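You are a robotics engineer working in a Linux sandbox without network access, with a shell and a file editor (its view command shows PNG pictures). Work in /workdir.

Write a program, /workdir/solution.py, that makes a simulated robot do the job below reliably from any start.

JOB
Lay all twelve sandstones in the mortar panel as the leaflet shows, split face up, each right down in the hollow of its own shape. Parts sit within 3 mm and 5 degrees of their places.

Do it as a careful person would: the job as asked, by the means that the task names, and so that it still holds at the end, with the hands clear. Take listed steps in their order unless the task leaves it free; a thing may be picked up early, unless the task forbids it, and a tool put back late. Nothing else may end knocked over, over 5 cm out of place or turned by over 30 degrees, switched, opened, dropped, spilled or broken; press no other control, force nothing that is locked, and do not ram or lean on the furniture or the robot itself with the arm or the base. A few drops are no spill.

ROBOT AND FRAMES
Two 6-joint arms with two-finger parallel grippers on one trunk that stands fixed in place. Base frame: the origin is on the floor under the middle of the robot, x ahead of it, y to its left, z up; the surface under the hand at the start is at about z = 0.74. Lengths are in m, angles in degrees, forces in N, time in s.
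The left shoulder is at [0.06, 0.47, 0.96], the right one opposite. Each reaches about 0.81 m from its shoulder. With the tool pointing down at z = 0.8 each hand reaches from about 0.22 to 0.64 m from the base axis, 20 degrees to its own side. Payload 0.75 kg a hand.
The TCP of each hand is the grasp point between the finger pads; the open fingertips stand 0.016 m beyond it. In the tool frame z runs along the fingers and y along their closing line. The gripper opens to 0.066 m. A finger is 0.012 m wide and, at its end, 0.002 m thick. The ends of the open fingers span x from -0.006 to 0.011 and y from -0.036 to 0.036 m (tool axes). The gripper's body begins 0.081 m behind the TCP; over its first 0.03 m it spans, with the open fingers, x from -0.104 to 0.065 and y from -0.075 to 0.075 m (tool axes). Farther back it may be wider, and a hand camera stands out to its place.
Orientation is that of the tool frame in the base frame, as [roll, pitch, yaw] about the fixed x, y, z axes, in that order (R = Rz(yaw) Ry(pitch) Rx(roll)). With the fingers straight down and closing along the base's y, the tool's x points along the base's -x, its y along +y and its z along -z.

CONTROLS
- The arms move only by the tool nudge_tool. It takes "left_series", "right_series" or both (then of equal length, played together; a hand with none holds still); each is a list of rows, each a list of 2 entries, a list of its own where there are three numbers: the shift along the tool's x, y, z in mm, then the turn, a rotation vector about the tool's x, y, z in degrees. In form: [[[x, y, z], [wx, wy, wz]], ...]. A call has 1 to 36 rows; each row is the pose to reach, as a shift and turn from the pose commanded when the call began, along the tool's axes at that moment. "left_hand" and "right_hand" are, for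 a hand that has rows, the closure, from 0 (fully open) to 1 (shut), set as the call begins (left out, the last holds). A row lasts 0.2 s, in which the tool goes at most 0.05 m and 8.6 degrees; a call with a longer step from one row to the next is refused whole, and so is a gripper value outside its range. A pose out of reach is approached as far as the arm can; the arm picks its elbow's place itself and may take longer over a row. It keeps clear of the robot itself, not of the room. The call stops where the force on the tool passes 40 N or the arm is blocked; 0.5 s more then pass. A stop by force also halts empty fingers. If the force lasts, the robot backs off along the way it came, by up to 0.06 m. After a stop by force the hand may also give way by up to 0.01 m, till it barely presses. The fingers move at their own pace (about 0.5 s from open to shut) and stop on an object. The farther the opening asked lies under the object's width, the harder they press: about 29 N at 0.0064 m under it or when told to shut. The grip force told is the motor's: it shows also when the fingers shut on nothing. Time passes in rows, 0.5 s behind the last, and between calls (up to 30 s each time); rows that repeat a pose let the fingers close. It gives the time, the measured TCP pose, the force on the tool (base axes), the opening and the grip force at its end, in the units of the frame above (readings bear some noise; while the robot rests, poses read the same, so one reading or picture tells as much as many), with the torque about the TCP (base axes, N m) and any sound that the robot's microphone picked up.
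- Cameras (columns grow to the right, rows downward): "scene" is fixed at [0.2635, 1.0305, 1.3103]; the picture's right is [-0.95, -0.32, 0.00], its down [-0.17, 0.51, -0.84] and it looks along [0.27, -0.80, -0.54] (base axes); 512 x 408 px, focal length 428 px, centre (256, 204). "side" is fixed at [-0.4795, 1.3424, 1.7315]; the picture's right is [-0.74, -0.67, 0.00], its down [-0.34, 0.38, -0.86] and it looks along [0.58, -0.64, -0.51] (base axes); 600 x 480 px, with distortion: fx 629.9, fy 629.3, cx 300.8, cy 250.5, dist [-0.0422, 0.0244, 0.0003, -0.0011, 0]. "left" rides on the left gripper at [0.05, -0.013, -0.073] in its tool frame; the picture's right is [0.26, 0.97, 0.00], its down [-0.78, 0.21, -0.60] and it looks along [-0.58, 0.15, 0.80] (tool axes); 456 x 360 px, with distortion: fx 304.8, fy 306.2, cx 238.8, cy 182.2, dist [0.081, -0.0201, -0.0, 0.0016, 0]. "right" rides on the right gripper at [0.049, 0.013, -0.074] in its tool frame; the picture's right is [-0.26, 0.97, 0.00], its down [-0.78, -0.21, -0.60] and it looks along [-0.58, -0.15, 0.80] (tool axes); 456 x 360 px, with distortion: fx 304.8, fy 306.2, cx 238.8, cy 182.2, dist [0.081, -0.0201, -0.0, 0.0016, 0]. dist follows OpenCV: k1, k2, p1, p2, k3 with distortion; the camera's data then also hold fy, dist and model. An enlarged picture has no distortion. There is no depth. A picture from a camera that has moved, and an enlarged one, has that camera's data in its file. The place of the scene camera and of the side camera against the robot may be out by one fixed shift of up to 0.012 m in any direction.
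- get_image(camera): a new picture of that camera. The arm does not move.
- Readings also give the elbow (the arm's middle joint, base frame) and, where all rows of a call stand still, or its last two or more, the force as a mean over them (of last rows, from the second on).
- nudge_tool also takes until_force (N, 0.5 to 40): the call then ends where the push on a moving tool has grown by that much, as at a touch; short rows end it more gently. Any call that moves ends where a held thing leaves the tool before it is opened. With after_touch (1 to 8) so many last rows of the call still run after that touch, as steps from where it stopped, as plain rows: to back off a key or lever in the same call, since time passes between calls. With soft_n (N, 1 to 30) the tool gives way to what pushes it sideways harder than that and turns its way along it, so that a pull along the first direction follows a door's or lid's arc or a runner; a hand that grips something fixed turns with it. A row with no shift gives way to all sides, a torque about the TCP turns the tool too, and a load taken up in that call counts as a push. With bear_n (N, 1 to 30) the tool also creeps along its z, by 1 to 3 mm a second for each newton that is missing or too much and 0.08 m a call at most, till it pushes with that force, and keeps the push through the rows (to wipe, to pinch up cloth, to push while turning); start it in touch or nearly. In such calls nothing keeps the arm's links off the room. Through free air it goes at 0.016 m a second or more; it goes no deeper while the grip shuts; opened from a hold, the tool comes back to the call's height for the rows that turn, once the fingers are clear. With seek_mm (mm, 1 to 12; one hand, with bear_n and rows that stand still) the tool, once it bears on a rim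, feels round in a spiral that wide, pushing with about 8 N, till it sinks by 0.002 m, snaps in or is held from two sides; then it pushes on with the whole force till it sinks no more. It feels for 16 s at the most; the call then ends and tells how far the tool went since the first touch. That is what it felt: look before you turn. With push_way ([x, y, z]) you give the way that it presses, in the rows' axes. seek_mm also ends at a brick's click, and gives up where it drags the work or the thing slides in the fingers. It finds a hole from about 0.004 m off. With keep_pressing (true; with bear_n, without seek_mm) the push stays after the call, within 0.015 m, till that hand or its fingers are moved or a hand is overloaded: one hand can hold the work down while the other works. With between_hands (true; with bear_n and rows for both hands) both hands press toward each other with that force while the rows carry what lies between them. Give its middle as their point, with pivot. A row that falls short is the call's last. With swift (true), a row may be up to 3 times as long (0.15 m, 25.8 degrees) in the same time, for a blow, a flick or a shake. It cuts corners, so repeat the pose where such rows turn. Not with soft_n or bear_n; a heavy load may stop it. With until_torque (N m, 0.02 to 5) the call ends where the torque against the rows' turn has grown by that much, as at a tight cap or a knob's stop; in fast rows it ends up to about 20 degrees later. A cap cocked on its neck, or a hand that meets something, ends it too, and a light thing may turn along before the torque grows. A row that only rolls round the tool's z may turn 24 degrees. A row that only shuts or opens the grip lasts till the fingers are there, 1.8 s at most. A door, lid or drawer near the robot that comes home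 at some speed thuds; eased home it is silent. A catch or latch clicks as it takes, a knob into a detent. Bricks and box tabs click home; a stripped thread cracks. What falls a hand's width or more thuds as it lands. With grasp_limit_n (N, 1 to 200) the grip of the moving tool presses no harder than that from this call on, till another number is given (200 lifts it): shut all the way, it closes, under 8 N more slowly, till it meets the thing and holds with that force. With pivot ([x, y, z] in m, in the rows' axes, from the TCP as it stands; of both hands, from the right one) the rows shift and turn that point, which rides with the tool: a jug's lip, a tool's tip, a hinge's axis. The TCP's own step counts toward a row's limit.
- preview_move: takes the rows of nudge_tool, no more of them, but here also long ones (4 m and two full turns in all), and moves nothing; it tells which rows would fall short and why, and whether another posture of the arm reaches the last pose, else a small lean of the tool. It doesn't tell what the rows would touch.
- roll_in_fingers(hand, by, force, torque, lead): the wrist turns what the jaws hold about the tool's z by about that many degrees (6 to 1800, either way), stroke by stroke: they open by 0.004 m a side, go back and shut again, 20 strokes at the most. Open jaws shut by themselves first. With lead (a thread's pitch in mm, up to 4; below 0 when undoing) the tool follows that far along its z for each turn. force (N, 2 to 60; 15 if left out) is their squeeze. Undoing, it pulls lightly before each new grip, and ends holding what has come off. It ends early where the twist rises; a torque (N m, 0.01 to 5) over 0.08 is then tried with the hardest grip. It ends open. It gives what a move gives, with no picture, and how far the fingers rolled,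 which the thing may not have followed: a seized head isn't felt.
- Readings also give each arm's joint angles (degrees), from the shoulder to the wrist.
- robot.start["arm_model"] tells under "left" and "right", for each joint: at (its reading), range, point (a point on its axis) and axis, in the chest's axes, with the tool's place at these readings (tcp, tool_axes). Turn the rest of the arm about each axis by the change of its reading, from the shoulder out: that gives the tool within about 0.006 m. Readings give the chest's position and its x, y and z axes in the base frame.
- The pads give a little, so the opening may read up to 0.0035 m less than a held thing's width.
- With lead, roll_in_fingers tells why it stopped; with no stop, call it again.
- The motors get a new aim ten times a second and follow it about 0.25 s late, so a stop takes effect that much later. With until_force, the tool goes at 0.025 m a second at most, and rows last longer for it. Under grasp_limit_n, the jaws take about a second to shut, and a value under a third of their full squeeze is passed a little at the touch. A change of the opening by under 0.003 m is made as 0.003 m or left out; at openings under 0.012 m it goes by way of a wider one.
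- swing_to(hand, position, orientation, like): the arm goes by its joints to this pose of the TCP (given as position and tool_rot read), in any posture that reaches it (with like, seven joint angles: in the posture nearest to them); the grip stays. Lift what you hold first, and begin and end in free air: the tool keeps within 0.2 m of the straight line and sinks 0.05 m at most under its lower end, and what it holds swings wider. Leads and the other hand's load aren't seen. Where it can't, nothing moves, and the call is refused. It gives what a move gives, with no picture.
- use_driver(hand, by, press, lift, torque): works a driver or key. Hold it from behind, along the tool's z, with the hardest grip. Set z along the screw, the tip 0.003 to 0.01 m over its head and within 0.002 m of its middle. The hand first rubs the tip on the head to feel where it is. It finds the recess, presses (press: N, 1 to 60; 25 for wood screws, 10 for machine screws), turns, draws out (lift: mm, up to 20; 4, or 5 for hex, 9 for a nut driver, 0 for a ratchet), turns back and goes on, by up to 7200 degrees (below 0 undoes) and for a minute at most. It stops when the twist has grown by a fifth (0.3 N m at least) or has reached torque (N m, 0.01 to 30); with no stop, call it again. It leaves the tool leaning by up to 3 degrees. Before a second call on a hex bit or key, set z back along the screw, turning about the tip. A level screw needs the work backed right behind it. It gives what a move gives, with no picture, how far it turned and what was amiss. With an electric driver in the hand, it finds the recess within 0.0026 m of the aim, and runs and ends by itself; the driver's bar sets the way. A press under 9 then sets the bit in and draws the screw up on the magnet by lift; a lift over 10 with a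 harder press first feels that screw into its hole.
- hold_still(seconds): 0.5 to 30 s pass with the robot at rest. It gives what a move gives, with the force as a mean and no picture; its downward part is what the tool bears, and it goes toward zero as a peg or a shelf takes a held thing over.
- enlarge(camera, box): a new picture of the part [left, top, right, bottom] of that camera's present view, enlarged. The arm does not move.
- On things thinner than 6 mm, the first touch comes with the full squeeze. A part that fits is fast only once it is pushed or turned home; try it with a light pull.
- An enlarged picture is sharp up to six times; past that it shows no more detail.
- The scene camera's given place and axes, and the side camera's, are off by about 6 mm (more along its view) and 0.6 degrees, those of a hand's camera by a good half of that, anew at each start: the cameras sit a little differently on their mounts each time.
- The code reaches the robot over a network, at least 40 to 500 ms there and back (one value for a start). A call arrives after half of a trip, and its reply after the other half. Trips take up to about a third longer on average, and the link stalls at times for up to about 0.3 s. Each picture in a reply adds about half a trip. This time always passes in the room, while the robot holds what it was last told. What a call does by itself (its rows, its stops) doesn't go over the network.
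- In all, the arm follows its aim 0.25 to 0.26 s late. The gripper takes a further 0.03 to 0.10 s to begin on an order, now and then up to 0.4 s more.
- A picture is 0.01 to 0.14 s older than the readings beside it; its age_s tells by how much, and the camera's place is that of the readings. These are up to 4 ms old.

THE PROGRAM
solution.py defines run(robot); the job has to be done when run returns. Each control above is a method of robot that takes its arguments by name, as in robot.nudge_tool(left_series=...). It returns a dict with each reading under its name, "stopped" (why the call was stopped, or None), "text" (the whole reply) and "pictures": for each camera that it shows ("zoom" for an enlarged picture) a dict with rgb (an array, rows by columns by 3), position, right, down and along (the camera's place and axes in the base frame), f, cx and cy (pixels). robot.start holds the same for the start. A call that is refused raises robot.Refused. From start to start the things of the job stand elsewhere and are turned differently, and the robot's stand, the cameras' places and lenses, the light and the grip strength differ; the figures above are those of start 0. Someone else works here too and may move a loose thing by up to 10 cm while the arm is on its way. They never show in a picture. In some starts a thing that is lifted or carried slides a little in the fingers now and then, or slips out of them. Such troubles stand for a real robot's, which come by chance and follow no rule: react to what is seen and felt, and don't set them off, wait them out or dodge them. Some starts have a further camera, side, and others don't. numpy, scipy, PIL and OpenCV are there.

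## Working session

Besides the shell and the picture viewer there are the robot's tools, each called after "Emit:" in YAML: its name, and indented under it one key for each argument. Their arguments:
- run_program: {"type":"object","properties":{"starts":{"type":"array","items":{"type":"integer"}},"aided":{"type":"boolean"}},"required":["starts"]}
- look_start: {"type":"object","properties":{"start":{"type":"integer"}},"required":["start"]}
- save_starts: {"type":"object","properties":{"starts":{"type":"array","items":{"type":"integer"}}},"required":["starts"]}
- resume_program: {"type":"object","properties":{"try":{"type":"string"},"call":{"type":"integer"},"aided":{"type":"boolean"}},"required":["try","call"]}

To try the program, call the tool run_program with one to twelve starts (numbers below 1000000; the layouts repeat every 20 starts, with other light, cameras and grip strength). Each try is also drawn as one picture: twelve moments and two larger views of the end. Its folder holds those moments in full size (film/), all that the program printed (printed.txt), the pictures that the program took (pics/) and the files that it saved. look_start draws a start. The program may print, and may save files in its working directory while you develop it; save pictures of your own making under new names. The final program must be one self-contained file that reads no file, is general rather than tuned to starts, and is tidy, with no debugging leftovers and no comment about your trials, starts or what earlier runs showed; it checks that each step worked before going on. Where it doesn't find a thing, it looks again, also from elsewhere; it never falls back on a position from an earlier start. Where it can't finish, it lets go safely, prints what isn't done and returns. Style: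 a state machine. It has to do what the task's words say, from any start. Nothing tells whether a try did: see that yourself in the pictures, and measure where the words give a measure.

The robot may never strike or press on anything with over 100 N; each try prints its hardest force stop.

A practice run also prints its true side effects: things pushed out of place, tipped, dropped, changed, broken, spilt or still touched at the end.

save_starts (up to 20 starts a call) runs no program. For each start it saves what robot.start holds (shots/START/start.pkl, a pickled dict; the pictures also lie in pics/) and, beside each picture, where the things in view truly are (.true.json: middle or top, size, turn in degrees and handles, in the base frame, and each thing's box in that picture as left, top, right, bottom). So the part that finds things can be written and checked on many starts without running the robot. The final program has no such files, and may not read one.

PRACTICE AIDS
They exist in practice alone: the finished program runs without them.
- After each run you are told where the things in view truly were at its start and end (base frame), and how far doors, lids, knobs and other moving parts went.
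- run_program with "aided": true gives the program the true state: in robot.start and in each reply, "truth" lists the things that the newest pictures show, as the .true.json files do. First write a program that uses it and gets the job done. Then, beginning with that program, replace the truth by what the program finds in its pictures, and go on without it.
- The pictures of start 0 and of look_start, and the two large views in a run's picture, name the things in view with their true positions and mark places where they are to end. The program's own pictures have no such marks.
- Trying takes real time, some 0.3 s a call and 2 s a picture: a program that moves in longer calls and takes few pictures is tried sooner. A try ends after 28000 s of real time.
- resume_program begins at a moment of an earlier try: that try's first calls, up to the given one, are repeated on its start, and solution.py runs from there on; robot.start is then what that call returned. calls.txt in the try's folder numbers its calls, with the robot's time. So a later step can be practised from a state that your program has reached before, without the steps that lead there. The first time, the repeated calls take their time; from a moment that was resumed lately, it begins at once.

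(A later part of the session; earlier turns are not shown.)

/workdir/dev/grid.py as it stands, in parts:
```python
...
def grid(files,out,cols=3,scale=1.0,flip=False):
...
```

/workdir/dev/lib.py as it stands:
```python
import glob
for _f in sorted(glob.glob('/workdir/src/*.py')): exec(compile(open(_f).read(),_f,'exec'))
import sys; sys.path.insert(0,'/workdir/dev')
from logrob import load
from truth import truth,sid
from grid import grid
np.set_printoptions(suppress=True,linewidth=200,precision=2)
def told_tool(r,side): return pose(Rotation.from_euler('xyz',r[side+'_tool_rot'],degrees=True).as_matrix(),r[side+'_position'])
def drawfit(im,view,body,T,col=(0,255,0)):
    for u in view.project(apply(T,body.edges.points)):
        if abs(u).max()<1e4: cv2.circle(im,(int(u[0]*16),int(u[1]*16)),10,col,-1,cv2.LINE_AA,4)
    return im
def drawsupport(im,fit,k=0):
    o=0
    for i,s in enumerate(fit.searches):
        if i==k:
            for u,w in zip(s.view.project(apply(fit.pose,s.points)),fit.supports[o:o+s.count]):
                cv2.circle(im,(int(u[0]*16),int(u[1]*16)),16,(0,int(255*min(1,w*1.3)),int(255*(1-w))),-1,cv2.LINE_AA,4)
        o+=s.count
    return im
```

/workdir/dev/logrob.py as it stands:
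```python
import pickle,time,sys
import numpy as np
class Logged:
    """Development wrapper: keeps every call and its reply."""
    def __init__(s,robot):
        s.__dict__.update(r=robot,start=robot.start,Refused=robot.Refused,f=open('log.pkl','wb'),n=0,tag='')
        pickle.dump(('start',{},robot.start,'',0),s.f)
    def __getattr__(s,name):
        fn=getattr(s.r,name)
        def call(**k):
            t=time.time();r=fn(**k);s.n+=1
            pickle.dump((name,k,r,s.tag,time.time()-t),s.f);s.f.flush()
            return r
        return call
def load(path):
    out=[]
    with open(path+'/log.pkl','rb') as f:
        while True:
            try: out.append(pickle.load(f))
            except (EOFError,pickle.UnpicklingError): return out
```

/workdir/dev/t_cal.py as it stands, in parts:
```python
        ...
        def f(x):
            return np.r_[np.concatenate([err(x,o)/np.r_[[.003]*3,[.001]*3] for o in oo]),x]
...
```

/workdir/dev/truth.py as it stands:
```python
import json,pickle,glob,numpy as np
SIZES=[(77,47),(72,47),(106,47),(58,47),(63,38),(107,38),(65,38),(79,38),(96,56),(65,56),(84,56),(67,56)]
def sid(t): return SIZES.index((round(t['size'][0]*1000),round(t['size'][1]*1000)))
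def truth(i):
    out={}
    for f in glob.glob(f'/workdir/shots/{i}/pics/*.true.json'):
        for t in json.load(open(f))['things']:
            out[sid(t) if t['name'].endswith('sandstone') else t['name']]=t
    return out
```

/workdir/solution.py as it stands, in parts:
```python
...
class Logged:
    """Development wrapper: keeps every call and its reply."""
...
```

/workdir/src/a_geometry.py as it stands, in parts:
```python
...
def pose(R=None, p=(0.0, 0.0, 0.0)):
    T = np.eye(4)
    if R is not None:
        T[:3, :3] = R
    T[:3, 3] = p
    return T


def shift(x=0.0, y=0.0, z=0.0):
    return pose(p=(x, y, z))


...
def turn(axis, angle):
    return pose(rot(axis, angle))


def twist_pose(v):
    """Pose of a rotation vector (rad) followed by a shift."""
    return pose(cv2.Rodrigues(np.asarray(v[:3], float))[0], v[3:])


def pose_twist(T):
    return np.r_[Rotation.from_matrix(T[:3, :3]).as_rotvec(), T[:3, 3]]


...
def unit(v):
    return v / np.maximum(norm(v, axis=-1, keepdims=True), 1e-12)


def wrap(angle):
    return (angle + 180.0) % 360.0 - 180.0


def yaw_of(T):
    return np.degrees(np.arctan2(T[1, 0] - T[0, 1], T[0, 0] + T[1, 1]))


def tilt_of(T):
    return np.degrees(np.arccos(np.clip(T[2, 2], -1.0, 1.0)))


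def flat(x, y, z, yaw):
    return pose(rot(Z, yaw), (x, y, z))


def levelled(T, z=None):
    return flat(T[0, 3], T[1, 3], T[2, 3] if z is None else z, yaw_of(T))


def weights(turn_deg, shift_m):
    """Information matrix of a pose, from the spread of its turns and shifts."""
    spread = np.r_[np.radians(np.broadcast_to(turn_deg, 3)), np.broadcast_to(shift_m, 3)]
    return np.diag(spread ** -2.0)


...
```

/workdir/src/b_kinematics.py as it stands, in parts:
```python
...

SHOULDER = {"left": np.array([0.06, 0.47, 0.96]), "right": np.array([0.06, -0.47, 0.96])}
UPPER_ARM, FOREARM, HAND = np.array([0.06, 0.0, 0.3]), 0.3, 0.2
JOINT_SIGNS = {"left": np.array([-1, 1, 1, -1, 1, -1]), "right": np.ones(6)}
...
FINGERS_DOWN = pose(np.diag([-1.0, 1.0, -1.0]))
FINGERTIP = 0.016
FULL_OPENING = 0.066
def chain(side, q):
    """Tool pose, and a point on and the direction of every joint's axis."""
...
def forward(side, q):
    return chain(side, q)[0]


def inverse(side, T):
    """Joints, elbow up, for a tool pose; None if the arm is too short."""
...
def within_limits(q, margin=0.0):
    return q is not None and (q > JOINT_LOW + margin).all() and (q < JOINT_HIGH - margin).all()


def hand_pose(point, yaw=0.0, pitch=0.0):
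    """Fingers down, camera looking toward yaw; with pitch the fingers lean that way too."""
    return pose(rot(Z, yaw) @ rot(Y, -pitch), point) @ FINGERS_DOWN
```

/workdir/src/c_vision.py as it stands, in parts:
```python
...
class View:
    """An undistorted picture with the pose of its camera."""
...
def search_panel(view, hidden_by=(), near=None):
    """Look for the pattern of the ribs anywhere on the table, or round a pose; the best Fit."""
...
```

```bash
cd /workdir; cat dev/grid.py; cat dev/t_misc.py; ls start0/pics shots/0 shots/0/pics; python -c "
import json;d=json.load(open('shots/0/pics/000_scene.true.json'));print(json.dumps(d)[:2500])"
```

```text
import sys,cv2,numpy as np
def grid(files,out,cols=3,scale=1.0,flip=False):
    ims=[]
    for f in files:
        im=cv2.imread(f) if isinstance(f,str) else f
        if scale!=1: im=cv2.resize(im,None,fx=scale,fy=scale,interpolation=cv2.INTER_CUBIC if scale>1 else cv2.INTER_AREA)
        if flip: im=im[::-1,::-1].copy()
        if isinstance(f,str): cv2.putText(im,f.split('/')[-1][:-4],(4,14),0,0.45,(0,255,255),1)
        ims.append(im)
    H=max(i.shape[0] for i in ims);W=max(i.shape[1] for i in ims)
    rows=(len(ims)+cols-1)//cols
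    can=np.zeros((rows*H,cols*W,3),np.uint8)
    for k,im in enumerate(ims):
        can[(k//cols)*H:(k//cols)*H+im.shape[0],(k%cols)*W:(k%cols)*W+im.shape[1]]=im
    cv2.imwrite(out,can)
if __name__=='__main__':
    grid(sys.argv[4:],sys.argv[1],int(sys.argv[2]),float(sys.argv[3]))
from lib import *
import pickle
D=[]
for s in (2,7,11,0):
    for name,k,r,tag,_ in load(f'/workdir/runs/004_start{s}'):
        if name=='nudge_tool':
            side=tag[0];D.append((side,np.delete(r[side+'_joint angles'],2)*JOINT_SIGNS[side],np.array(r[side+'_position']),s,told_tool(r,side)))
def f(x):
    global UPPER_ARM,FOREARM,HAND
    UPPER_ARM=np.array([.06+x[0],0,.3+x[1]]);FOREARM=.3+x[2];HAND=.2+x[3]
    return np.concatenate([forward(sd,q)[:3,3]+x[4:7]*[1,1 if sd=='left' else -1,1]-p for sd,q,p,s,_ in D])*1000
print('before',f(np.zeros(7)).reshape(-1,3).mean(0),f(np.zeros(7)).reshape(-1,3).std(0))
o=least_squares(f,np.zeros(7));print(o.x*1000,o.fun.reshape(-1,3).std(0))
e=np.array([np.degrees(pose_twist(T@inv(forward(sd,q)))[:3]) for sd,q,p,s,T in D]);print(e.mean(0),e.std(0))
for i in range(20):
    t=truth(i)
    for k in range(12):
        c=np.array(t[k]['centre']);side='left' if c[1]>.15 else 'right';d=c-SHOULDER[side];r=np.hypot(*d[:2]);a=abs((t[k]['yaw']-np.degrees(np.arctan2(d[1],d[0]))+90)%180-90)
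        if r-.1*np.cos(np.radians(a))>.585 or t[k]['tilt']>20: print((i,k,round(float(r),3),int(a),t[k]['tilt']),end=' ')
print()
C=np.array([truth(i)[k]['centre'] for i in range(20) for k in range(12)]);L=C[:,1]>.15
print(C[L].min(0),C[L].max(0),C[~L].min(0),C[~L].max(0))
# stand: top front edge seen by the scene cameras; rectify at two heights
ims=[]
for z in (.74,.833):
  for i in (0,1,11):
    v=View(pickle.load(open(f'/workdir/shots/{i}/start.pkl','rb'))['pictures']['scene'])
    im,kn=v.from_above((0,-.7),(.5,1.5),z,.003);im=np.uint8(np.clip((np.exp(im)-12)*1.3,0,255)*kn[...,None])[...,::-1].copy()
    for x in (.1,.2,.3): cv2.line(im,(int(x/.003),0),(int(x/.003),499),(0,255,0))
    ims.append(im)
grid(ims,'/workdir/view/a.png',6,1.3)
shots/0:
pics
start.pkl

shots/0/pics:
000_left.json
000_left.png
000_left.true.json
000_right.json
000_right.png
000_right.true.json
000_scene.json
000_scene.png
000_scene.true.json
000_side.json
000_side.png
000_side.true.json

start0/pics:
000_left.json
000_left.png
000_right.json
000_right.png
000_scene.json
000_scene.png
000_side.json
000_side.png
{"time_s": 0.0, "things": [{"name": "mortar panel", "centre": [0.483, 0.192, 0.753], "size": [0.352, 0.205, 0.026], "yaw": -30.0, "tilt": 0, "foot_top_z": [0.74, 0.766], "box": [205, 158, 369, 257]}, {"name": "orange sandstone", "centre": [0.383, -0.211, 0.764], "size": [0.096, 0.056, 0.024], "yaw": -63.0, "tilt": 0, "foot_top_z": [0.752, 0.776], "box": [336, 127, 364, 146]}, {"name": "cream sandstone", "centre": [0.551, 0.622, 0.764], "size": [0.065, 0.056, 0.025], "yaw": -144.0, "tilt": 0, "foot_top_z": [0.752, 0.777], "box": [151, 303, 193, 345]}, {"name": "brown sandstone", "centre": [0.667, -0.212, 0.764], "size": [0.084, 0.056, 0.026], "yaw": -130.0, "tilt": 14, "foot_top_z": [0.74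, 0.788], "box": [246, 115, 275, 131]}, {"name": "yellow sandstone", "centre": [0.675, 0.617, 0.764], "size": [0.067, 0.056, 0.024], "yaw": 54.0, "tilt": 17, "foot_top_z": [0.74, 0.788], "box": [83, 281, 127, 326]}, {"name": "beige sandstone", "centre": [0.563, -0.271, 0.764], "size": [0.063, 0.038, 0.025], "yaw": -91.0, "tilt": 0, "foot_top_z": [0.752, 0.777], "box": [289, 115, 305, 129]}, {"name": "red sandstone", "centre": [0.517, -0.083, 0.765], "size": [0.107, 0.038, 0.026], "yaw": -93.0, "tilt": 0, "foot_top_z": [0.752, 0.778], "box": [285, 135, 307, 157]}, {"name": "yellow sandstone", "centre": [0.395, 0.615, 0.764], "size": [0.065, 0.038, 0.024], "yaw": -48.0, "tilt": 0, "foot_top_z": [0.752, 0.776], "box": [246, 320, 282, 363]}, {"name": "cream sandstone", "centre": [0.663, 0.509, 0.764], "size": [0.079, 0.038, 0.025], "yaw": 128.0, "tilt": 0, "foot_top_z": [0.752, 0.777], "box": [134, 245, 160, 284]}, {"name": "brown sandstone", "centre": [0.636, -0.114, 0.765], "size": [0.077, 0.047, 0.026], "yaw": 166.0, "tilt": 0, "foot_top_z": [0.752, 0.778], "box": [247, 128, 277, 146]}, {"name": "yellow sandstone", "centre": [0.445, 0.427, 0.764], "size": [0.072, 0.047, 0.024], "yaw": -107.0, "tilt": 0, "foot_top_z": [0.752, 0.776], "box": [250, 246, 288, 281]}, {"name": "beige sandstone", "centre": [0.557, 0.513, 0.764], "size": [0.106, 0.047, 0.025], "yaw": -2.0, "tilt": 0, "foot_top_z": [0.752, 0.777], "box": [163, 260, 220, 298]}, {"name": "orange sandstone", "centre": [0.382, -0.091, 0.765], "size": [0.058, 0.047, 0.026], "yaw": 14.0, "tilt": 0, "foot_top_z": [0.752, 0.778], "box": [332, 144, 353, 160]}, {"name": "second stone board", "centre": [0.518, -0.145, 0.746], "size": [0.256, 0.286, 0.012], "yaw": -90.0, "tilt": 0, "foot_top_z": [0.74, 0.752], "box": [243, 122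, 
```

View /workdir/start0/pics/000_scene.png

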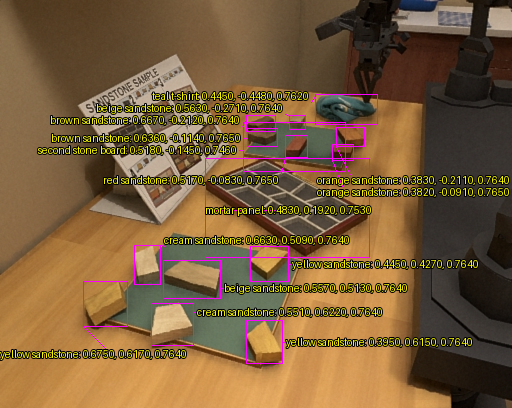

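View /workdir/start0/pics/000_left.png

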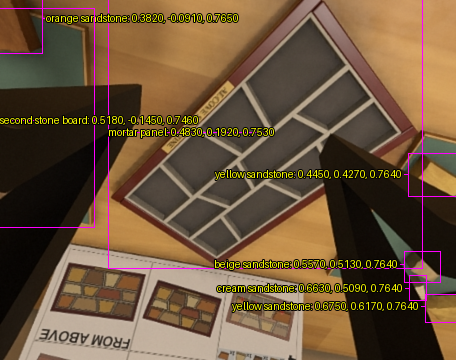

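```bash
cd /workdir/dev; cat > t_band.py <<'E'
from lib import *
def gravity(side,q):
    T,P,A=chain(side,q);hand=P[3]+0.1*A[5]
    m=[((P[1]+P[2])/2,0.8,2),((P[2]+P[3])/2,0.8,3),(hand,1.0,6)]
    return np.array([sum(np.cross(c-P[j],-Z*w*9.81)@A[j] for c,w,n in m if j<n) for j in range(6)])
for s in (2,7,11,0):
  L=load(f'/workdir/runs/004_start{s}')
  for side in('left','right'):
    prev=None;D=[]
    for name,k,r,tag,_ in L:
        if name in('nudge_tool','swing_to') and tag[0]==side:
            qc=tag[1]*JOINT_SIGNS[side];q=np.delete(r[side+'_joint angles'],2)*JOINT_SIGNS[side]
            if prev is not None: D.append((q-qc,qc-prev,gravity(side,q)))
            prev=qc
    e,d,g=map(np.array,zip(*D));o=[]
    for j in range(6):
        m=abs(d[:,j])>2
        A=np.c_[np.ones(m.sum()),-np.sign(d[m,j]),g[m,j]-g[m,j].mean()*(j in(1,2))]
        x=np.linalg.lstsq(A,e[m,j],rcond=None)[0];o.append('c%.2f h%.2f g%.2f s%.2f'%(*x,(A@x-e[m,j]).std()))
    print(s,side[0],' | '.join(o))
print(g.mean(0),g.std(0))
print([x for x in L if x[0]=='nudge_tool'][3][2]['text'])
print(L[0][2].keys())
E
python t_band.py
```

```text
2 l c-0.01 h0.19 g0.00 s0.13 | c1.19 h0.73 g0.20 s0.22 | c0.39 h0.42 g0.06 s0.30 | c0.01 h0.07 g0.53 s0.11 | c0.08 h-0.03 g0.32 s0.20 | c0.03 h0.34 g-0.00 s0.18
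2 r c0.02 h0.10 g0.00 s0.14 | c1.25 h0.85 g0.21 s0.45 | c0.65 h0.73 g-1.56 s0.86 | c-0.05 h0.02 g0.80 s0.13 | c-0.17 h0.17 g2.19 s0.47 | c0.02 h0.43 g-0.00 s0.20
7 l c0.04 h0.28 g0.00 s0.12 | c1.16 h0.68 g0.15 s0.21 | c0.50 h0.49 g-0.25 s0.43 | c-0.00 h0.13 g0.35 s0.11 | c0.05 h-0.01 g1.54 s0.31 | c0.04 h0.45 g0.00 s0.18
7 r c0.04 h0.12 g0.00 s0.18 | c1.44 h0.89 g0.26 s0.46 | c0.27 h0.26 g0.63 s1.00 | c-0.04 h0.05 g0.92 s0.17 | c0.20 h0.09 g-0.82 s0.57 | c-0.08 h0.41 g-0.00 s0.24
11 l c-0.05 h0.28 g0.00 s0.18 | c1.11 h0.85 g0.28 s0.32 | c0.34 h0.47 g0.29 s0.68 | c0.03 h0.14 g0.04 s0.15 | c0.05 h0.08 g-0.56 s0.47 | c0.04 h0.37 g0.00 s0.22
11 r c-0.01 h0.21 g0.00 s0.19 | c1.21 h0.63 g0.04 s0.59 | c0.75 h0.33 g0.82 s1.07 | c0.01 h0.18 g0.68 s0.12 | c-0.13 h-0.04 g0.95 s0.61 | c-0.05 h0.18 g0.00 s0.23
0 l c-0.02 h0.18 g0.00 s0.13 | c1.22 h0.83 g0.22 s0.24 | c0.34 h0.58 g0.36 s0.45 | c-0.02 h0.01 g0.83 s0.11 | c0.07 h0.20 g-0.23 s0.23 | c-0.01 h0.28 g0.00 s0.22
0 r c0.01 h0.11 g0.00 s0.17 | c1.26 h0.94 g0.19 s0.45 | c0.48 h0.70 g-0.66 s0.78 | c-0.02 h0.13 g0.16 s0.09 | c0.03 h0.22 g0.24 s0.42 | c-0.10 h0.38 g0.00 s0.20
[ 0.    8.82  4.12 -0.02  0.09  0.  ] [0.   1.48 0.27 0.13 0.19 0.  ]
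t: 12.8
left_position: [0.469, 0.1734, 0.8731]
left_tool_rot: [179.6, -16.7, -72.5]
left_contact_force: [0.5, 0.3, 1.1]
left_ft_torque: [0.08, 0.03, 0.04]
left_opening: 0.066
left_grasp_force: 0.1
left_joint angles: [31.5, 27.8, 0.0, 88.5, 14.3, 52.0, 131.2]
left_elbow: [0.2241, 0.3692, 1.1982]
right_position: [0.3289, -0.449, 0.9948]
right_tool_rot: [-179.9, -1.2, 179.9]
right_contact_force: [2.6, 1.4, -0.9]
right_ft_torque: [-0.05, 0.01, -0.04]
right_opening: 0.066
right_grasp_force: 0.1
right_joint angles: [4.5, -14.5, 0.0, 118.1, 0.0, 77.6, 4.5]
right_elbow: [0.0431, -0.4709, 1.2652]
left joints allow a turn about the tool's z of: [300.0, -40.0]
chest position: [-0.0, -0.0, 0.9601]
chest axes: [[1.0, 0.0, 0.0], [0.0, 1.0, 0.0], [0.0, 0.0, 1.0]]
dict_keys(['stopped', 'text', 't', 'left_position', 'left_tool_rot', 'left_contact_force', 'left_ft_torque', 'left_opening', 'left_grasp_force', 'left_joint angles', 'left_elbow', 'right_position', 'right_tool_rot', 'right_contact_force', 'right_ft_torque', 'right_opening', 'right_grasp_force', 'right_joint angles', 'right_elbow', 'chest position', 'chest axes', 'pictures', 'arm_model'])
```

```bash
cd /workdir/dev; cat > t_f.py <<'E'
from lib import *
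ims=[]
for s in (2,7):
  L=load(f'/workdir/runs/004_start{s}');n=0
  for name,k,r,tag,_ in L:
    if name=='nudge_tool': last=r
    if name=='enlarge' and tag[1]=='over' and n in (0,1,3,4):
        im=r['pictures']['zoom']['rgb'][...,::-1].astype(float)
        ims.append(np.uint8(255*(im/255)**.5));print(tag,last[tag[0]+'_opening'])
    if name=='enlarge' and tag[1]=='over': n+=1
grid(ims,'/workdir/view/a.png',4,.9)
E
python t_f.py
```

```text
('left', 'over') 0.0661
('left', 'over') 0.0
('right', 'over') 0.0661
('right', 'over') 0.0
('left', 'over') 0.066
('left', 'over') 0.0
('right', 'over') 0.0656
('right', 'over') 0.0
```

View /workdir/view/a.png

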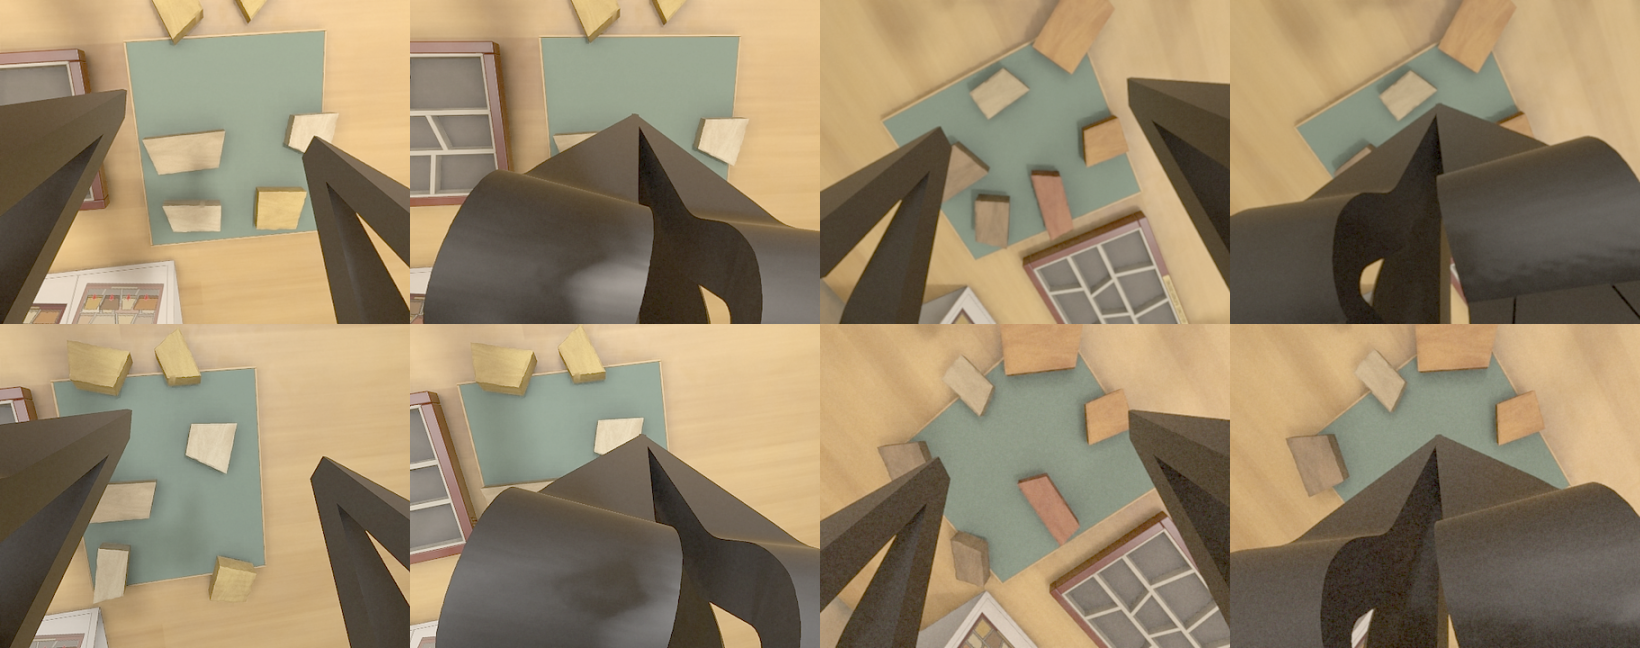

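```bash
cd /workdir/dev; cat > t_scene.py <<'E'
from lib import *
import pickle,time
for i in range(20):
    s=pickle.load(open(f'/workdir/shots/{i}/start.pkl','rb'));tp=truth(i)['mortar panel']
    v=View(s['pictures']['scene']);t=time.time();f=search_panel(v)
    print(i,'%.2f %d t%.1f'%(f.support,f.seen,time.time()-t),(f.pose[:2,3]-tp['centre'][:2])*1000,'%.1f'%wrap(yaw_of(f.pose)-tp['yaw']),v.eye,round(v.f),'dist' in s['pictures']['scene'], tp['centre'][:2],tp['yaw'])
E
python t_scene.py; python t_cal.py | cut -c1-220 | tail -9
```

```text
0 0.59 587 t0.3 [ 2.58 -9.25] -0.5 [0.26 1.03 1.31] 428 False [0.483, 0.192] -30.0
1 0.62 587 t0.3 [-2.95  8.8 ] 0.3 [0.28 1.   1.38] 449 False [0.504, 0.186] -94.0
2 0.68 587 t0.3 [-0.51  7.56] -0.2 [0.01 0.97 1.19] 493 False [0.5, 0.18] -90.0
3 0.69 613 t0.3 [11.87  0.85] -0.3 [0.11 0.99 1.31] 503 False [0.486, 0.139] 17.0
4 0.55 587 t0.3 [ -7.47 -16.19] -0.2 [0.2  1.07 1.1 ] 540 False [0.5, 0.115] 173.0
5 0.49 587 t0.3 [ 5.47 18.65] 0.4 [-0.06  1.29  1.11] 560 False [0.48, 0.217] 174.0
6 0.71 587 t0.3 [ 2.8  -9.88] -0.3 [0.17 0.98 1.19] 472 False [0.5, 0.13] -90.0
7 0.62 587 t0.3 [-5.48  2.34] -0.3 [ 0.16 -0.78  1.07] 516 False [0.504, 0.138] -87.0
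8 0.64 587 t0.3 [-8.16 16.45] 0.7 [ 0.11 -0.72  1.15] 530 False [0.501, 0.055] -178.0
9 0.68 587 t0.3 [-9.86  2.08] 0.1 [-0.04  0.9   1.23] 480 False [0.5, 0.18] -90.0
10 0.72 587 t0.3 [2.   0.89] 0.3 [0.02 0.86 1.27] 467 False [0.491, 0.19] -5.0
11 0.51 613 t0.3 [-12.12   4.19] -0.1 [ 0.23 -0.78  1.08] 518 False [0.475, 0.21] -5.0
12 0.65 613 t0.3 [-6.86 -3.7 ] -0.2 [0.16 1.02 1.08] 550 False [0.455, 0.135] -159.0
13 0.59 587 t0.3 [  1.48 -18.11] -0.3 [0.04 1.02 1.11] 522 False [0.474, 0.217] -20.0
14 0.59 587 t0.3 [ 8.77 -1.83] 0.2 [-0.01  0.94  1.09] 520 False [0.5, 0.13] -90.0
15 0.74 587 t0.3 [1.22 3.68] 0.1 [ 0.2  -0.72  1.19] 523 False [0.501, 0.139] -93.0
16 0.67 587 t0.3 [-8.81 -4.58] -0.1 [0.02 0.95 1.26] 492 False [0.503, 0.18] -92.0
17 0.70 587 t0.3 [-2.68 10.46] 0.3 [0.07 1.   1.19] 471 False [0.5, 0.18] -90.0
18 0.53 587 t0.3 [  0.62 -10.33] 0.6 [0.1  1.5  1.43] 560 False [0.457, 0.282] -30.0
19 0.68 587 t0.3 [9.18 0.21] 0.3 [0.02 0.93 1.17] 540 False [0.493, 0.133] 10.0
2 left rms deg [0.08 0.09 0.05] mm [0.35 0.47 0.77] dq [ 0.86 -0.42  0.51 -2.8  -2.12 -1.98] cam [-1.41 -2.09  0.6 ] [-0.12  0.09  0.04] base [0. 0. 0.] flex [ 0.02 -0.11  0.05] play [ 0.01 -0.04 -0.02  0.11 -0.02  0.  ]
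2 right rms deg [0.09 0.14 0.09] mm [0.55 0.81 0.59] dq [-0.66 -0.56  0.22  2.58 -0.64 -6.02] cam [-0.34 -0.36 -2.82] [-0.19  0.1  -0.03] base [ 0. -0.  0.] flex [ 0.04 -0.08  0.17] play [-0.01 -0.03 -0.01 -0.05  0.02 -0
7 left rms deg [0.1  0.21 0.04] mm [0.41 0.33 0.43] dq [-0.52  0.21 -0.11  1.25  0.41 -0.67] cam [-4.79 -0.9   2.09] [-0.1   0.24  0.26] base [-0. -0. -0.] flex [ 0.01 -0.1  -0.01] play [-0.01 -0.03  0.01  0.    0.05 -0.
7 right rms deg [0.04 0.04 0.07] mm [0.51 0.33 0.38] dq [-0.19  0.28  0.36  0.15  1.11  2.59] cam [-1.65  1.96 -0.04] [ 0.41 -0.08  0.09] base [-0. -0.  0.] flex [-0.01 -0.14 -0.13] play [-0.   -0.03 -0.04 -0.07 -0.02 -0
11 left rms deg [0.07 0.07 0.08] mm [0.54 0.34 0.63] dq [ 0.02 -0.66  0.65 -0.57 -2.49  1.79] cam [ 1.77 -1.85 -2.37] [ 0.02 -0.29 -0.19] base [0. 0. 0.] flex [0.03 0.   0.09] play [-0.01  0.01 -0.01  0.02 -0.01 -0.09]
11 right rms deg [0.05 0.1  0.06] mm [0.39 0.38 0.58] dq [ 0.79  0.29 -1.67 -2.69  0.64  2.12] cam [-1.78  2.17 -0.71] [ 0.4  -0.01  0.14] base [ 0. -0. -0.] flex [0.01 0.32 0.07] play [-0.02  0.05  0.03 -0.04 -0.05 -0.0
0 left rms deg [0.04 0.05 0.06] mm [0.3  0.31 0.48] dq [ 0.44 -0.72  0.43 -1.52 -1.09  0.23] cam [ 1.64  5.35 -7.51] [ 0.04 -0.13 -0.15] base [ 0.  0. -0.] flex [0.01 0.03 0.25] play [-0.03 -0.02 -0.05 -0.01 -0.05 -0.  ]
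0 right rms deg [0.04 0.06 0.04] mm [0.25 0.24 0.44] dq [ 0.98 -0.36  0.22 -2.56 -0.67  4.18] cam [-0.56  2.8   1.66] [-0.12  0.18  0.29] base [0. 0. 0.] flex [ 0.05 -0.05  0.16] play [-0.01  0.02 -0.01 -0.02 -0.05 -0.03
['flex', 'play'] [0.07 0.11 0.06] [0.43 0.44 0.55]
```

```bash
cd /workdir/dev; python - <<'E'
from lib import *
for i in range(20):
    t=truth(i);print(i,[(k[:8],v['centre'],v['size'],v['yaw'],v['foot_top_z']) for k,v in t.items() if isinstance(k,str) and 'board' not in k and 'panel' not in k])
print([k for k in truth(0)])
E
```

```text
Traceback (most recent call last):
  File "<stdin>", line 3, in <module>
KeyError: 'size'
```

```bash
cd /workdir/dev; python - <<'E'
from lib import *
for i in range(20):
    t=truth(i);print(i,[(k[:8],[v.get(a) for a in ('centre','middle','top','size','yaw') if a in v]) for k,v in t.items() if isinstance(k,str) and 'board' not in k and 'panel' not in k])
E
```

```text
0 [('teal t-s', [[0.445, -0.448, 0.762]])]
1 [('teal t-s', [[0.445, -0.448, 0.762]])]
2 [('teal t-s', [[0.445, -0.448, 0.762]])]
3 [('teal t-s', [[0.445, -0.448, 0.762]])]
4 [('teal t-s', [[0.445, -0.448, 0.762]])]
5 [('teal t-s', [[0.445, -0.448, 0.762]])]
6 [('teal t-s', [[0.445, -0.498, 0.762]])]
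7 []
8 [('teal t-s', [[0.445, -0.498, 0.762]])]
9 [('teal t-s', [[0.445, -0.448, 0.762]])]
10 []
11 [('teal t-s', [[0.445, -0.448, 0.762]])]
12 [('teal t-s', [[0.445, -0.498, 0.762]])]
13 []
14 [('teal t-s', [[0.445, -0.498, 0.762]])]
15 [('teal t-s', [[0.445, -0.498, 0.762]])]
16 [('teal t-s', [[0.445, -0.448, 0.762]])]
17 [('teal t-s', [[0.445, -0.448, 0.762]])]
18 [('sandston', [[0.795, 0.29, 0.873], [0.42, 0.193, 0.265], -92.0]), ('teal t-s', [[0.445, -0.348, 0.762]])]
19 []
```

```bash
cd /workdir; python - <<'E'
import re
p='src/b_kinematics.py';s=open(p).read()
s=s.replace('''SHOULDER = {"left": np.array([0.06, 0.47, 0.96]), "right": np.array([0.06, -0.47, 0.96])}''','''SHOULDER = {"left": np.array([0.0597, 0.4702, 0.9605]), "right": np.array([0.0597, -0.4702, 0.9605])}''')
s=s.rstrip()+'''


def gravity_torque(side, q, load):
    """Torque (N m) that the arm's weight and a load (kg) in the hand put on each joint."""
    tool, points, axes = chain(side, q)
    masses = ((0.8, (points[1] + points[2]) / 2, 2), (0.8, (points[2] + points[3]) / 2, 3),
              (1.0, (points[3] + tool[:3, 3]) / 2, 6), (load, tool[:3, 3], 6))
    return sum((np.cross(centre - points, -9.81 * mass * Z) * axes).sum(1) * (np.arange(6) < joints)
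               for mass, centre, joints in masses)


def path_coordinates(side, q):
    """Wrist x and y, tool height, spin about the vertical (unwrapped) and lean of the hand."""
    tool, points, _ = chain(side, q)
    upright = tool @ FINGERS_DOWN
    rough = q[0] - q[5] - q[3] * np.sin(np.radians(q[1] + q[2] - 90.0))
    spin = rough + wrap(yaw_of(upright) - rough)
    return np.r_[points[3, :2], tool[2, 3], spin, pose_twist(turn(Z, -spin) @ upright)[:2]]


def path_joints(side, coordinates):
    x, y, z, spin, *lean = coordinates
    T = turn(Z, spin) @ twist_pose([*lean, 0, 0, 0, 0]) @ FINGERS_DOWN
    T[:3, 3] = x + HAND * T[0, 2], y + HAND * T[1, 2], z
    return inverse(side, T)


def joint_path(side, start, goal, shares):
    """Joints on a way that is straight for the wrist and keeps a held stone level."""
    a, b = path_coordinates(side, start), path_coordinates(side, goal)
    path = [path_joints(side, a + s * (b - a)) for s in shares]
    if all(within_limits(q, -4.0) for q in path) and abs(np.diff([start, *path], axis=0)).max() < 25.0:
        return path
    return [start + s * (goal - start) for s in shares]

'''
open(p,'w').write(s+'\n')
E
cat > src/d_arm.py <<'E'
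# ---------------------------------------------------------------------------------------------
# The arms
# ---------------------------------------------------------------------------------------------

SAG = np.array([0.0, 0.136, 0.135, 0.6, 0.5, 0.0])         # degrees that a joint yields per N m
FRICTION = np.array([0.27, 0.8, 0.52, 0.12, 0.2, 0.5])     # degrees by which it trails its aim
FAST, CARRY, SLOW, CREEP = 0.035, 0.018, 0.005, 0.002      # tool travel per row
FULL_VIEW = (0, 0, 456, 360)


class Interrupted(Exception):
    """A move ended before its last row."""


class Arm:
    """One arm with its gripper and camera.

    The joints read a constant offset from where they are, and come to rest short of their aim
    by sag and friction.  Poses given to and by this class are true ones; it aims past the goal.
    """

    def __init__(self, robot, side):
        self.robot, self.side = robot, side
        self.offsets, self.mount_error = np.zeros(6), np.eye(4)
        self.trim = {-1: np.zeros(6), 1: np.zeros(6)}
        self.load, self.aim = 0.0, None
        self.read(robot.start)
        self.mount = inv(self.told) @ View(robot.start["pictures"][side]).told

    def read(self, reply):
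        side = self.side
        self.q = np.delete(reply[side + "_joint angles"], 2) * JOINT_SIGNS[side]
        axes = Rotation.from_euler("xyz", reply[side + "_tool_rot"], degrees=True).as_matrix()
        self.told = pose(axes, reply[side + "_position"])
        self.opening = reply[side + "_opening"]
        self.reply = reply

    @property
    def tool(self):
        return forward(self.side, self.q + self.offsets) @ inv(forward(self.side, self.q)) @ self.told

    def joints_for(self, T):
        """Joint readings at which the tool has this pose; None if there are none."""
        q = inverse(self.side, T)
        return None if q is None else q - self.offsets

    def reaches(self, T, margin=0.0):
        return within_limits(self.joints_for(T), margin)

    def swing(self, T):
        """Go to a pose in free air; this also tells where the motors' aim is."""
        q = self.joints_for(T)
        aim = q - SAG * gravity_torque(self.side, q, self.load)
        target = forward(self.side, aim)
        angles = Rotation.from_matrix(target[:3, :3]).as_euler("xyz", degrees=True)
        self.read(self.robot.swing_to(hand=self.side, position=target[:3, 3].tolist(),
                                      orientation=angles.tolist()))
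        self.aim = aim

    def send(self, aims, **options):
        """Play these aims for the joints, one a row."""
        poses = [forward(self.side, q) for q in (self.aim, *aims)]
        rows = []
        for a, b in zip(poses, poses[1:]):
            step = pose_twist(inv(a) @ b)
            parts = int(max(norm(step[:3]) / 0.145, norm(step[3:]) / 0.048)) + 1
            rows += [a @ twist_pose(step * (k + 1) / parts) for k in range(parts)]
        for first in range(0, len(rows), 36):
            origin = rows[first - 1] if first else poses[0]
            steps = [pose_twist(inv(origin) @ T) for T in rows[first:first + 36]]
            series = [[(1000 * s[3:]).tolist(), np.degrees(s[:3]).tolist()] for s in steps]
            self.read(self.robot.nudge_tool(**{self.side + "_series": series}, **options))
            short = [key for key in self.reply if "out of reach" in key]
            if self.reply["stopped"] or short:
                self.aim = self.q - SAG * gravity_torque(self.side, self.q, self.load)
                raise Interrupted(self.reply["stopped"] or short[0])
        self.aim = aims[-1]

    def follow(self, path, least=0.06):
        """Lead the joints along a path; returns the way that each of them turned last."""
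        at, aim, aims, heading = self.q.copy(), self.aim.copy(), [], np.zeros(6)
        for q in path:
            moving = abs(q - at) > least
            heading[moving], at[moving] = np.sign(q - at)[moving], q[moving]
            trim = np.where(heading > 0, self.trim[1], self.trim[-1])
            lag = SAG * gravity_torque(self.side, q, self.load) - heading * FRICTION + trim
            aim = np.where(moving, q - lag, aim)
            aims.append(aim)
        self.send(aims + aims[-1:])
        return heading

    def go(self, T, pace=FAST, learn=False):
        """Move to a pose, easing in and out; with learn, note by how much each joint missed."""
        goal = self.joints_for(T)
        rough = [forward(self.side, q) for q in joint_path(self.side, self.q, goal, np.linspace(0, 1, 21))]
        steps = np.array([pose_twist(inv(a) @ b) for a, b in zip(rough, rough[1:])])
        length = np.maximum(norm(steps[:, 3:], axis=1), 0.2 * norm(steps[:, :3], axis=1)).sum()
        s = np.linspace(0.0, 1.0, int(1.3 * length / pace) + 4)[1:]
        heading = self.follow(joint_path(self.side, self.q, goal, s - 0.7 * np.sin(2 * np.pi * s) / (2 * np.pi)))
        if learn:
            for way, trim in self.trim.items():
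                trim += np.where(heading == way, np.clip(0.7 * (self.q - goal), -0.25, 0.25), 0.0)
                np.clip(trim, -0.8, 0.8, out=trim)

    def miss(self, T):
        """How far the tool is from a pose; a degree counts like 1 mm."""
        error = pose_twist(inv(self.tool) @ T)
        return max(norm(error[3:]), np.degrees(norm(error[:3])) / 1000)

    def settle(self, T, tolerance=0.0008, pace=SLOW):
        """Move to a pose in free air and correct until the tool is there."""
        for _ in range(5):
            if self.miss(T) < tolerance:
                break
            self.go(T, pace, learn=True)

    def grip(self, opening, rows=4):
        closure = float(np.clip(1.0 - opening / FULL_OPENING, 0.0, 1.0))
        self.send([self.aim] * rows, **{self.side + "_hand": closure})

    def camera_at(self, q, told):
        """True pose of the camera, from the joint readings and the pose that was told for it."""
        return forward(self.side, q + self.offsets) @ self.mount_error @ inv(forward(self.side, q)) @ told

    def look(self, box=FULL_VIEW):
        view = View(self.robot.enlarge(camera=self.side, box=list(box))["pictures"]["zoom"])
        view.arm, view.q = self, self.q
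        view.camera = self.camera_at(self.q, view.told)
        view.clear = finger_mask(view, self.tool, self.opening)
        return view

    def pose_to_see(self, point, yaw, pitch, distance):
        """A tool pose from which the camera sees the point clear of the open fingers."""
        T = hand_pose((0.0, 0.0, 0.0), yaw, pitch)
        sight = self.mount[:3, 3] + distance * unit(self.mount[:3, :3] @ [0.0, -0.1, 1.0])
        T[:3, 3] = point - T[:3, :3] @ sight
        return T


def finger_mask(view, tool, opening):
    dark = np.uint8(cv2.GaussianBlur(view.rgb.max(2), (0, 0), 2) < 30)
    return np.uint8(cv2.dilate(cv2.morphologyEx(dark, cv2.MORPH_OPEN, np.ones((9, 9))), np.ones((9, 9))) == 0)


OFFSET_SPREAD = np.array([0.8, 0.8, 0.8, 2.0, 2.0, 3.5])
MOUNT_SPREAD = np.array([0.005, 0.005, 0.005, 0.004, 0.004, 0.004])


def calibrate(arms, sightings, panel):
    """Fit the joint offsets, the camera mounts and the panel's place to views of the panel.

    sightings: pairs of a view and the panel's Fit in it.  Returns the panel's pose and how far
    each sighting is from the result, in standard deviations.
    """
    floor = inv(weights(0.1, 0.0006))
    seen = [(view, inv(view.camera) @ fit.pose,
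             np.linalg.cholesky(inv(inv(fit.info + weights(10.0, 0.1)) + floor)).T) for view, fit in sightings]

    def adopt(x):
        for arm, values in zip(arms, x[3:].reshape(-1, 12)):
            arm.offsets, arm.mount_error = values[:6] * OFFSET_SPREAD, twist_pose(values[6:] * MOUNT_SPREAD)
        return panel @ flat(0.02 * x[0], 0.02 * x[1], 0.0, 2.0 * x[2])

    def errors(x):
        to_panel = inv(adopt(x))
        return np.array([scale @ pose_twist(to_panel @ view.arm.camera_at(view.q, view.told) @ relative)
                         for view, relative, scale in seen])

    x = least_squares(lambda x: np.r_[errors(x).ravel(), x], np.zeros(3 + 12 * len(arms)),
                      loss="soft_l1", f_scale=2.0, max_nfev=30).x
    return adopt(x), norm(errors(x), axis=1) / np.sqrt(6)


def calibration_poses(arm, panel, count):
    """Poses high over the panel that differ as much as possible in every joint."""
    random = np.random.default_rng(0)
    poses, joints = [], []
    for _ in range(4000):
        T = arm.pose_to_see(panel[:3, 3] + [*random.uniform(-0.05, 0.05, 2), 0.0], random.uniform(-180, 180),
                            random.uniform(-30, 25), random.uniform(0.22, 0.48))
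        q = arm.joints_for(T)
        if 0.88 < T[2, 3] < 1.05 and 0.28 < T[0, 3] < 0.58 and within_limits(q, 6.0) and q[2] < 125 and q[4] > 25:
            poses.append(T)
            joints.append(q / [15.0, 20.0, 25.0, 25.0, 25.0, 60.0])
    if not poses:
        return []
    joints = np.array(joints)
    chosen = [int(norm(joints - joints.mean(0), axis=1).argmin())]
    while len(chosen) < min(count, len(poses)):
        chosen.append(int(norm(joints[:, None] - joints[chosen], axis=2).min(1).argmax()))
    return [poses[k] for k in chosen[:1] + sorted(chosen[1:], key=lambda k: joints[k, 5])]


E
cat > dev/mk.sh <<'E'
#!/bin/bash
cd /workdir; (cat src/*.py; echo "import sys; sys.path.insert(0,'/workdir/dev')"; echo "from logrob import Logged"; echo "from truth import truth,sid"; cat $1) > solution.py
E
cat > dev/p4.py <<'E'
import pickle,time
np.set_printoptions(suppress=True,linewidth=200,precision=2)
def which(robot):
    for i in range(20):
        s=pickle.load(open(f'/workdir/shots/{i}/start.pkl','rb'))
        if np.allclose(s['left_position'],robot.start['left_position'],atol=.002) and np.allclose(s['right_position'],robot.start['right_position'],atol=.002): return i
LOG=open('notes.txt','w');KEEP=[]
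def note(*a): print(*a,file=LOG,flush=True)
def keep(tag,**k): KEEP.append((tag,k));pickle.dump(KEEP,open('keep.pkl','wb'))
def vd(v): return dict(rgb=v.rgb,f=v.f,centre=v.centre,camera=v.camera,told=v.told,tool=v.arm.tool,opening=v.arm.opening,side=v.arm.side,mount=v.arm.mount,mount_error=v.arm.mount_error)
def mm(T): t=pose_twist(T);return np.r_[np.degrees(t[:3]),t[3:]*1000]
def run(robot):
    tr=truth(which(robot));rb=Logged(robot)
    A={s:Arm(rb,s) for s in('left','right')}
    park={s:hand_pose((.33,SHOULDER[s][1],1.0)) for s in A}
    for a in A.values():
        a.swing(park[a.side]);orig=a.follow
        def follow(path,a=a,orig=orig):
            q0=a.q.copy();a0=a.aim.copy();h=orig(path);KEEP.append(('move',dict(side=a.side,q0=q0,aim0=a0,path=np.array(path),aim=a.aim,q=a.q,heading=h,load=a.load,tag=rb.tag)));return h
        a.follow=follow
    P=search_panel(View(robot.start['pictures']['scene'])).pose;P=levelled(P,RIB_Z);S=[]
    for s,a in A.items():
        for T in calibration_poses(a,P,8):
            a.go(T);v=a.look();f=search_panel(v,near=P);note(s,'%.2f %d'%(f.support,f.seen),a.q)
            if f.support>.45: S.append((v,f))
        a.go(park[s])
    t=time.time();P,e=calibrate(list(A.values()),S,P);note('cal',e,time.time()-t,P[:2,3]*1000,yaw_of(P),tr['mortar panel'])
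    for a in A.values(): note(a.offsets,mm(a.mount_error))
    a=A['left']
    a.go(hand_pose((.33,.40,.86),150,-20))
    for o in (.066,.056,.047,.038,.025,.012,0):
        a.grip(o);v=a.look();keep('fingers',v=vd(v));note('open',o,a.opening)
    a.grip(.066);a.go(park['left'])
    laid=0
    for k in (2,1,6,7,9,11):
        st=STONES[k];t=tr[k]
        if t['tilt']>0 or laid>=3: continue
        c=np.array(t['centre']);seat=P@st.seat
        for yaw,pit,d in [(y,p,d) for d in (.2,.24) for p in (-15,0,15) for y in (0,40,-40,80,-80)]:
            T=a.pose_to_see(c,yaw,pit,d)
            if a.reaches(T,3): break
        a.go(T);v=a.look()
        f=max((Fit(st,[v],flat(c[0],c[1],t['foot_top_z'][0],t['yaw']+y),weights((1,1,5),(.01,.01,.002)),(.01,.006,.003,.002)) for y in(0,180)),key=lambda f:f.support)
        keep('close',v=vd(v),k=k,pose=f.pose);note('stone',k,'%.2f'%f.support,f.pose[:3,3]*1000,yaw_of(f.pose),tilt_of(f.pose),c)
        Ts=levelled(f.pose)
        for pit,fl in [(p,fl) for p in (0,-10,10,-20,20,30) for fl in (0,180)]:
            G=hand_pose((0,st.mid_y,st.height-.009),fl,pit)@shift(0,0,-FINGERTIP)
            if all(a.reaches(shift(z=z)@W@G,1) for W in (Ts,seat) for z in (0,.06)): break
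        else: note('no grip');a.go(shift(z=.05)@a.tool);continue
        note('grip',pit,fl);rb.__dict__['tag']='app'
        a.go(shift(z=.06)@Ts@G);rb.__dict__['tag']='fine';a.settle(shift(z=.02)@Ts@G);note('pre',mm(inv(Ts)@a.tool@inv(G)))
        v=a.look();keep('pre',v=vd(v),k=k,pose=Ts)
        a.go(Ts@G,SLOW,learn=True);note('down',mm(inv(Ts)@a.tool@inv(G)))
        a.grip(0,5);note('shut',a.opening,st.width,a.reply['left_grasp_force'],mm(inv(Ts)@a.tool@inv(G)))
        a.load=.2;a.go(shift(z=.06)@Ts@G,SLOW);note('lifted',a.opening,mm(inv(Ts)@a.tool@inv(G)))
        def inhand(tag,H):
            v=a.look();f=Fit(st,[v],a.tool@H,weights((1,4,1),(.004,.001,.003)),(.006,.004,.002,.002))
            keep(tag,v=vd(v),k=k,pose=f.pose);H=inv(a.tool)@f.pose;note(tag,'%.2f %d'%(f.support,f.seen),mm(G@H),a.opening);return v,H
        v,H=inhand('held',inv(G))
        rb.__dict__['tag']='app';a.go(shift(z=.06)@seat@inv(H),CARRY);rb.__dict__['tag']='fine'
        for z in (.035,.016):
            a.settle(shift(z=z)@seat@inv(H));note('hover',mm(inv(seat)@a.tool@H))
            v,H=inhand('hover',H);f=Fit(PANEL,[v],P,weights(.3,.002),(.004,.002),[(st,a.tool@H)]);note('panel','%.2f %d'%(f.support,f.seen),mm(inv(seat)@f.pose@st.seat));KEEP[-1][1]['panel']=f.pose
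        a.settle(shift(z=.015)@seat@inv(H));note('hover',mm(inv(seat)@a.tool@H))
        a.go(shift(z=-.002)@seat@inv(H),CREEP);note('in',mm(inv(seat)@a.tool@H),a.reply['left_contact_force'])
        a.grip(st.width+.005);a.load=0;note('released',a.opening,mm(inv(seat)@a.tool@H))
        T=a.tool;a.go(shift(z=.02)@T,SLOW);note('up',mm(inv(seat)@a.tool@H));a.go(shift(z=.06)@T);a.grip(.066)
        v=a.look();f=Fit(st,[v],seat,weights((1,1,3),(.003,.003,.001)),(.005,.003,.002));g=Fit(PANEL,[v],P,weights(.3,.002),(.004,.002),[(st,f.pose)])
        keep('laid',v=vd(v),k=k,pose=f.pose,panel=g.pose);note('laid','%.2f %.2f'%(f.support,g.support),mm(inv(g.pose@st.seat)@f.pose),mm(inv(P)@g.pose));laid+=1
        if laid==1:
            # drag the panel by the middle row's ribs
            for x,fl in [(x,fl) for x in (.045,-.028) for fl in (0,180)]:
                Gp=hand_pose((x,.0045,-.008),fl,0)@shift(0,0,-FINGERTIP)
                if a.reaches(P@Gp,1): break
            else: note('no panel grip');continue
            a.go(shift(z=.05)@P@Gp);a.settle(shift(z=.012)@P@Gp);a.go(P@Gp,SLOW);a.grip(0,5);note('panel grip',a.opening,mm(inv(P)@a.tool@inv(Gp)))
            P2=shift(-.03,.015,0)@P
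            try:
                a.go(P2@Gp,CREEP);note('dragged',a.opening,mm(inv(P2)@a.tool@inv(Gp)),a.reply['left_contact_force'])
            except Interrupted as e: note('stop',e)
            T=a.tool;a.go(T);a.grip(.066);a.go(shift(z=.02)@T,SLOW);a.go(shift(z=.12)@T);v=a.look();f=search_panel(v,near=P);note('panel now',f.support,mm(inv(P)@f.pose),mm(inv(P2)@f.pose));P=levelled(f.pose,RIB_Z)
    a.go(park['left']);keep('end')
E
dev/mk.sh dev/p4.py; python -m py_compile solution.py && echo ok
```

```text
ok
```

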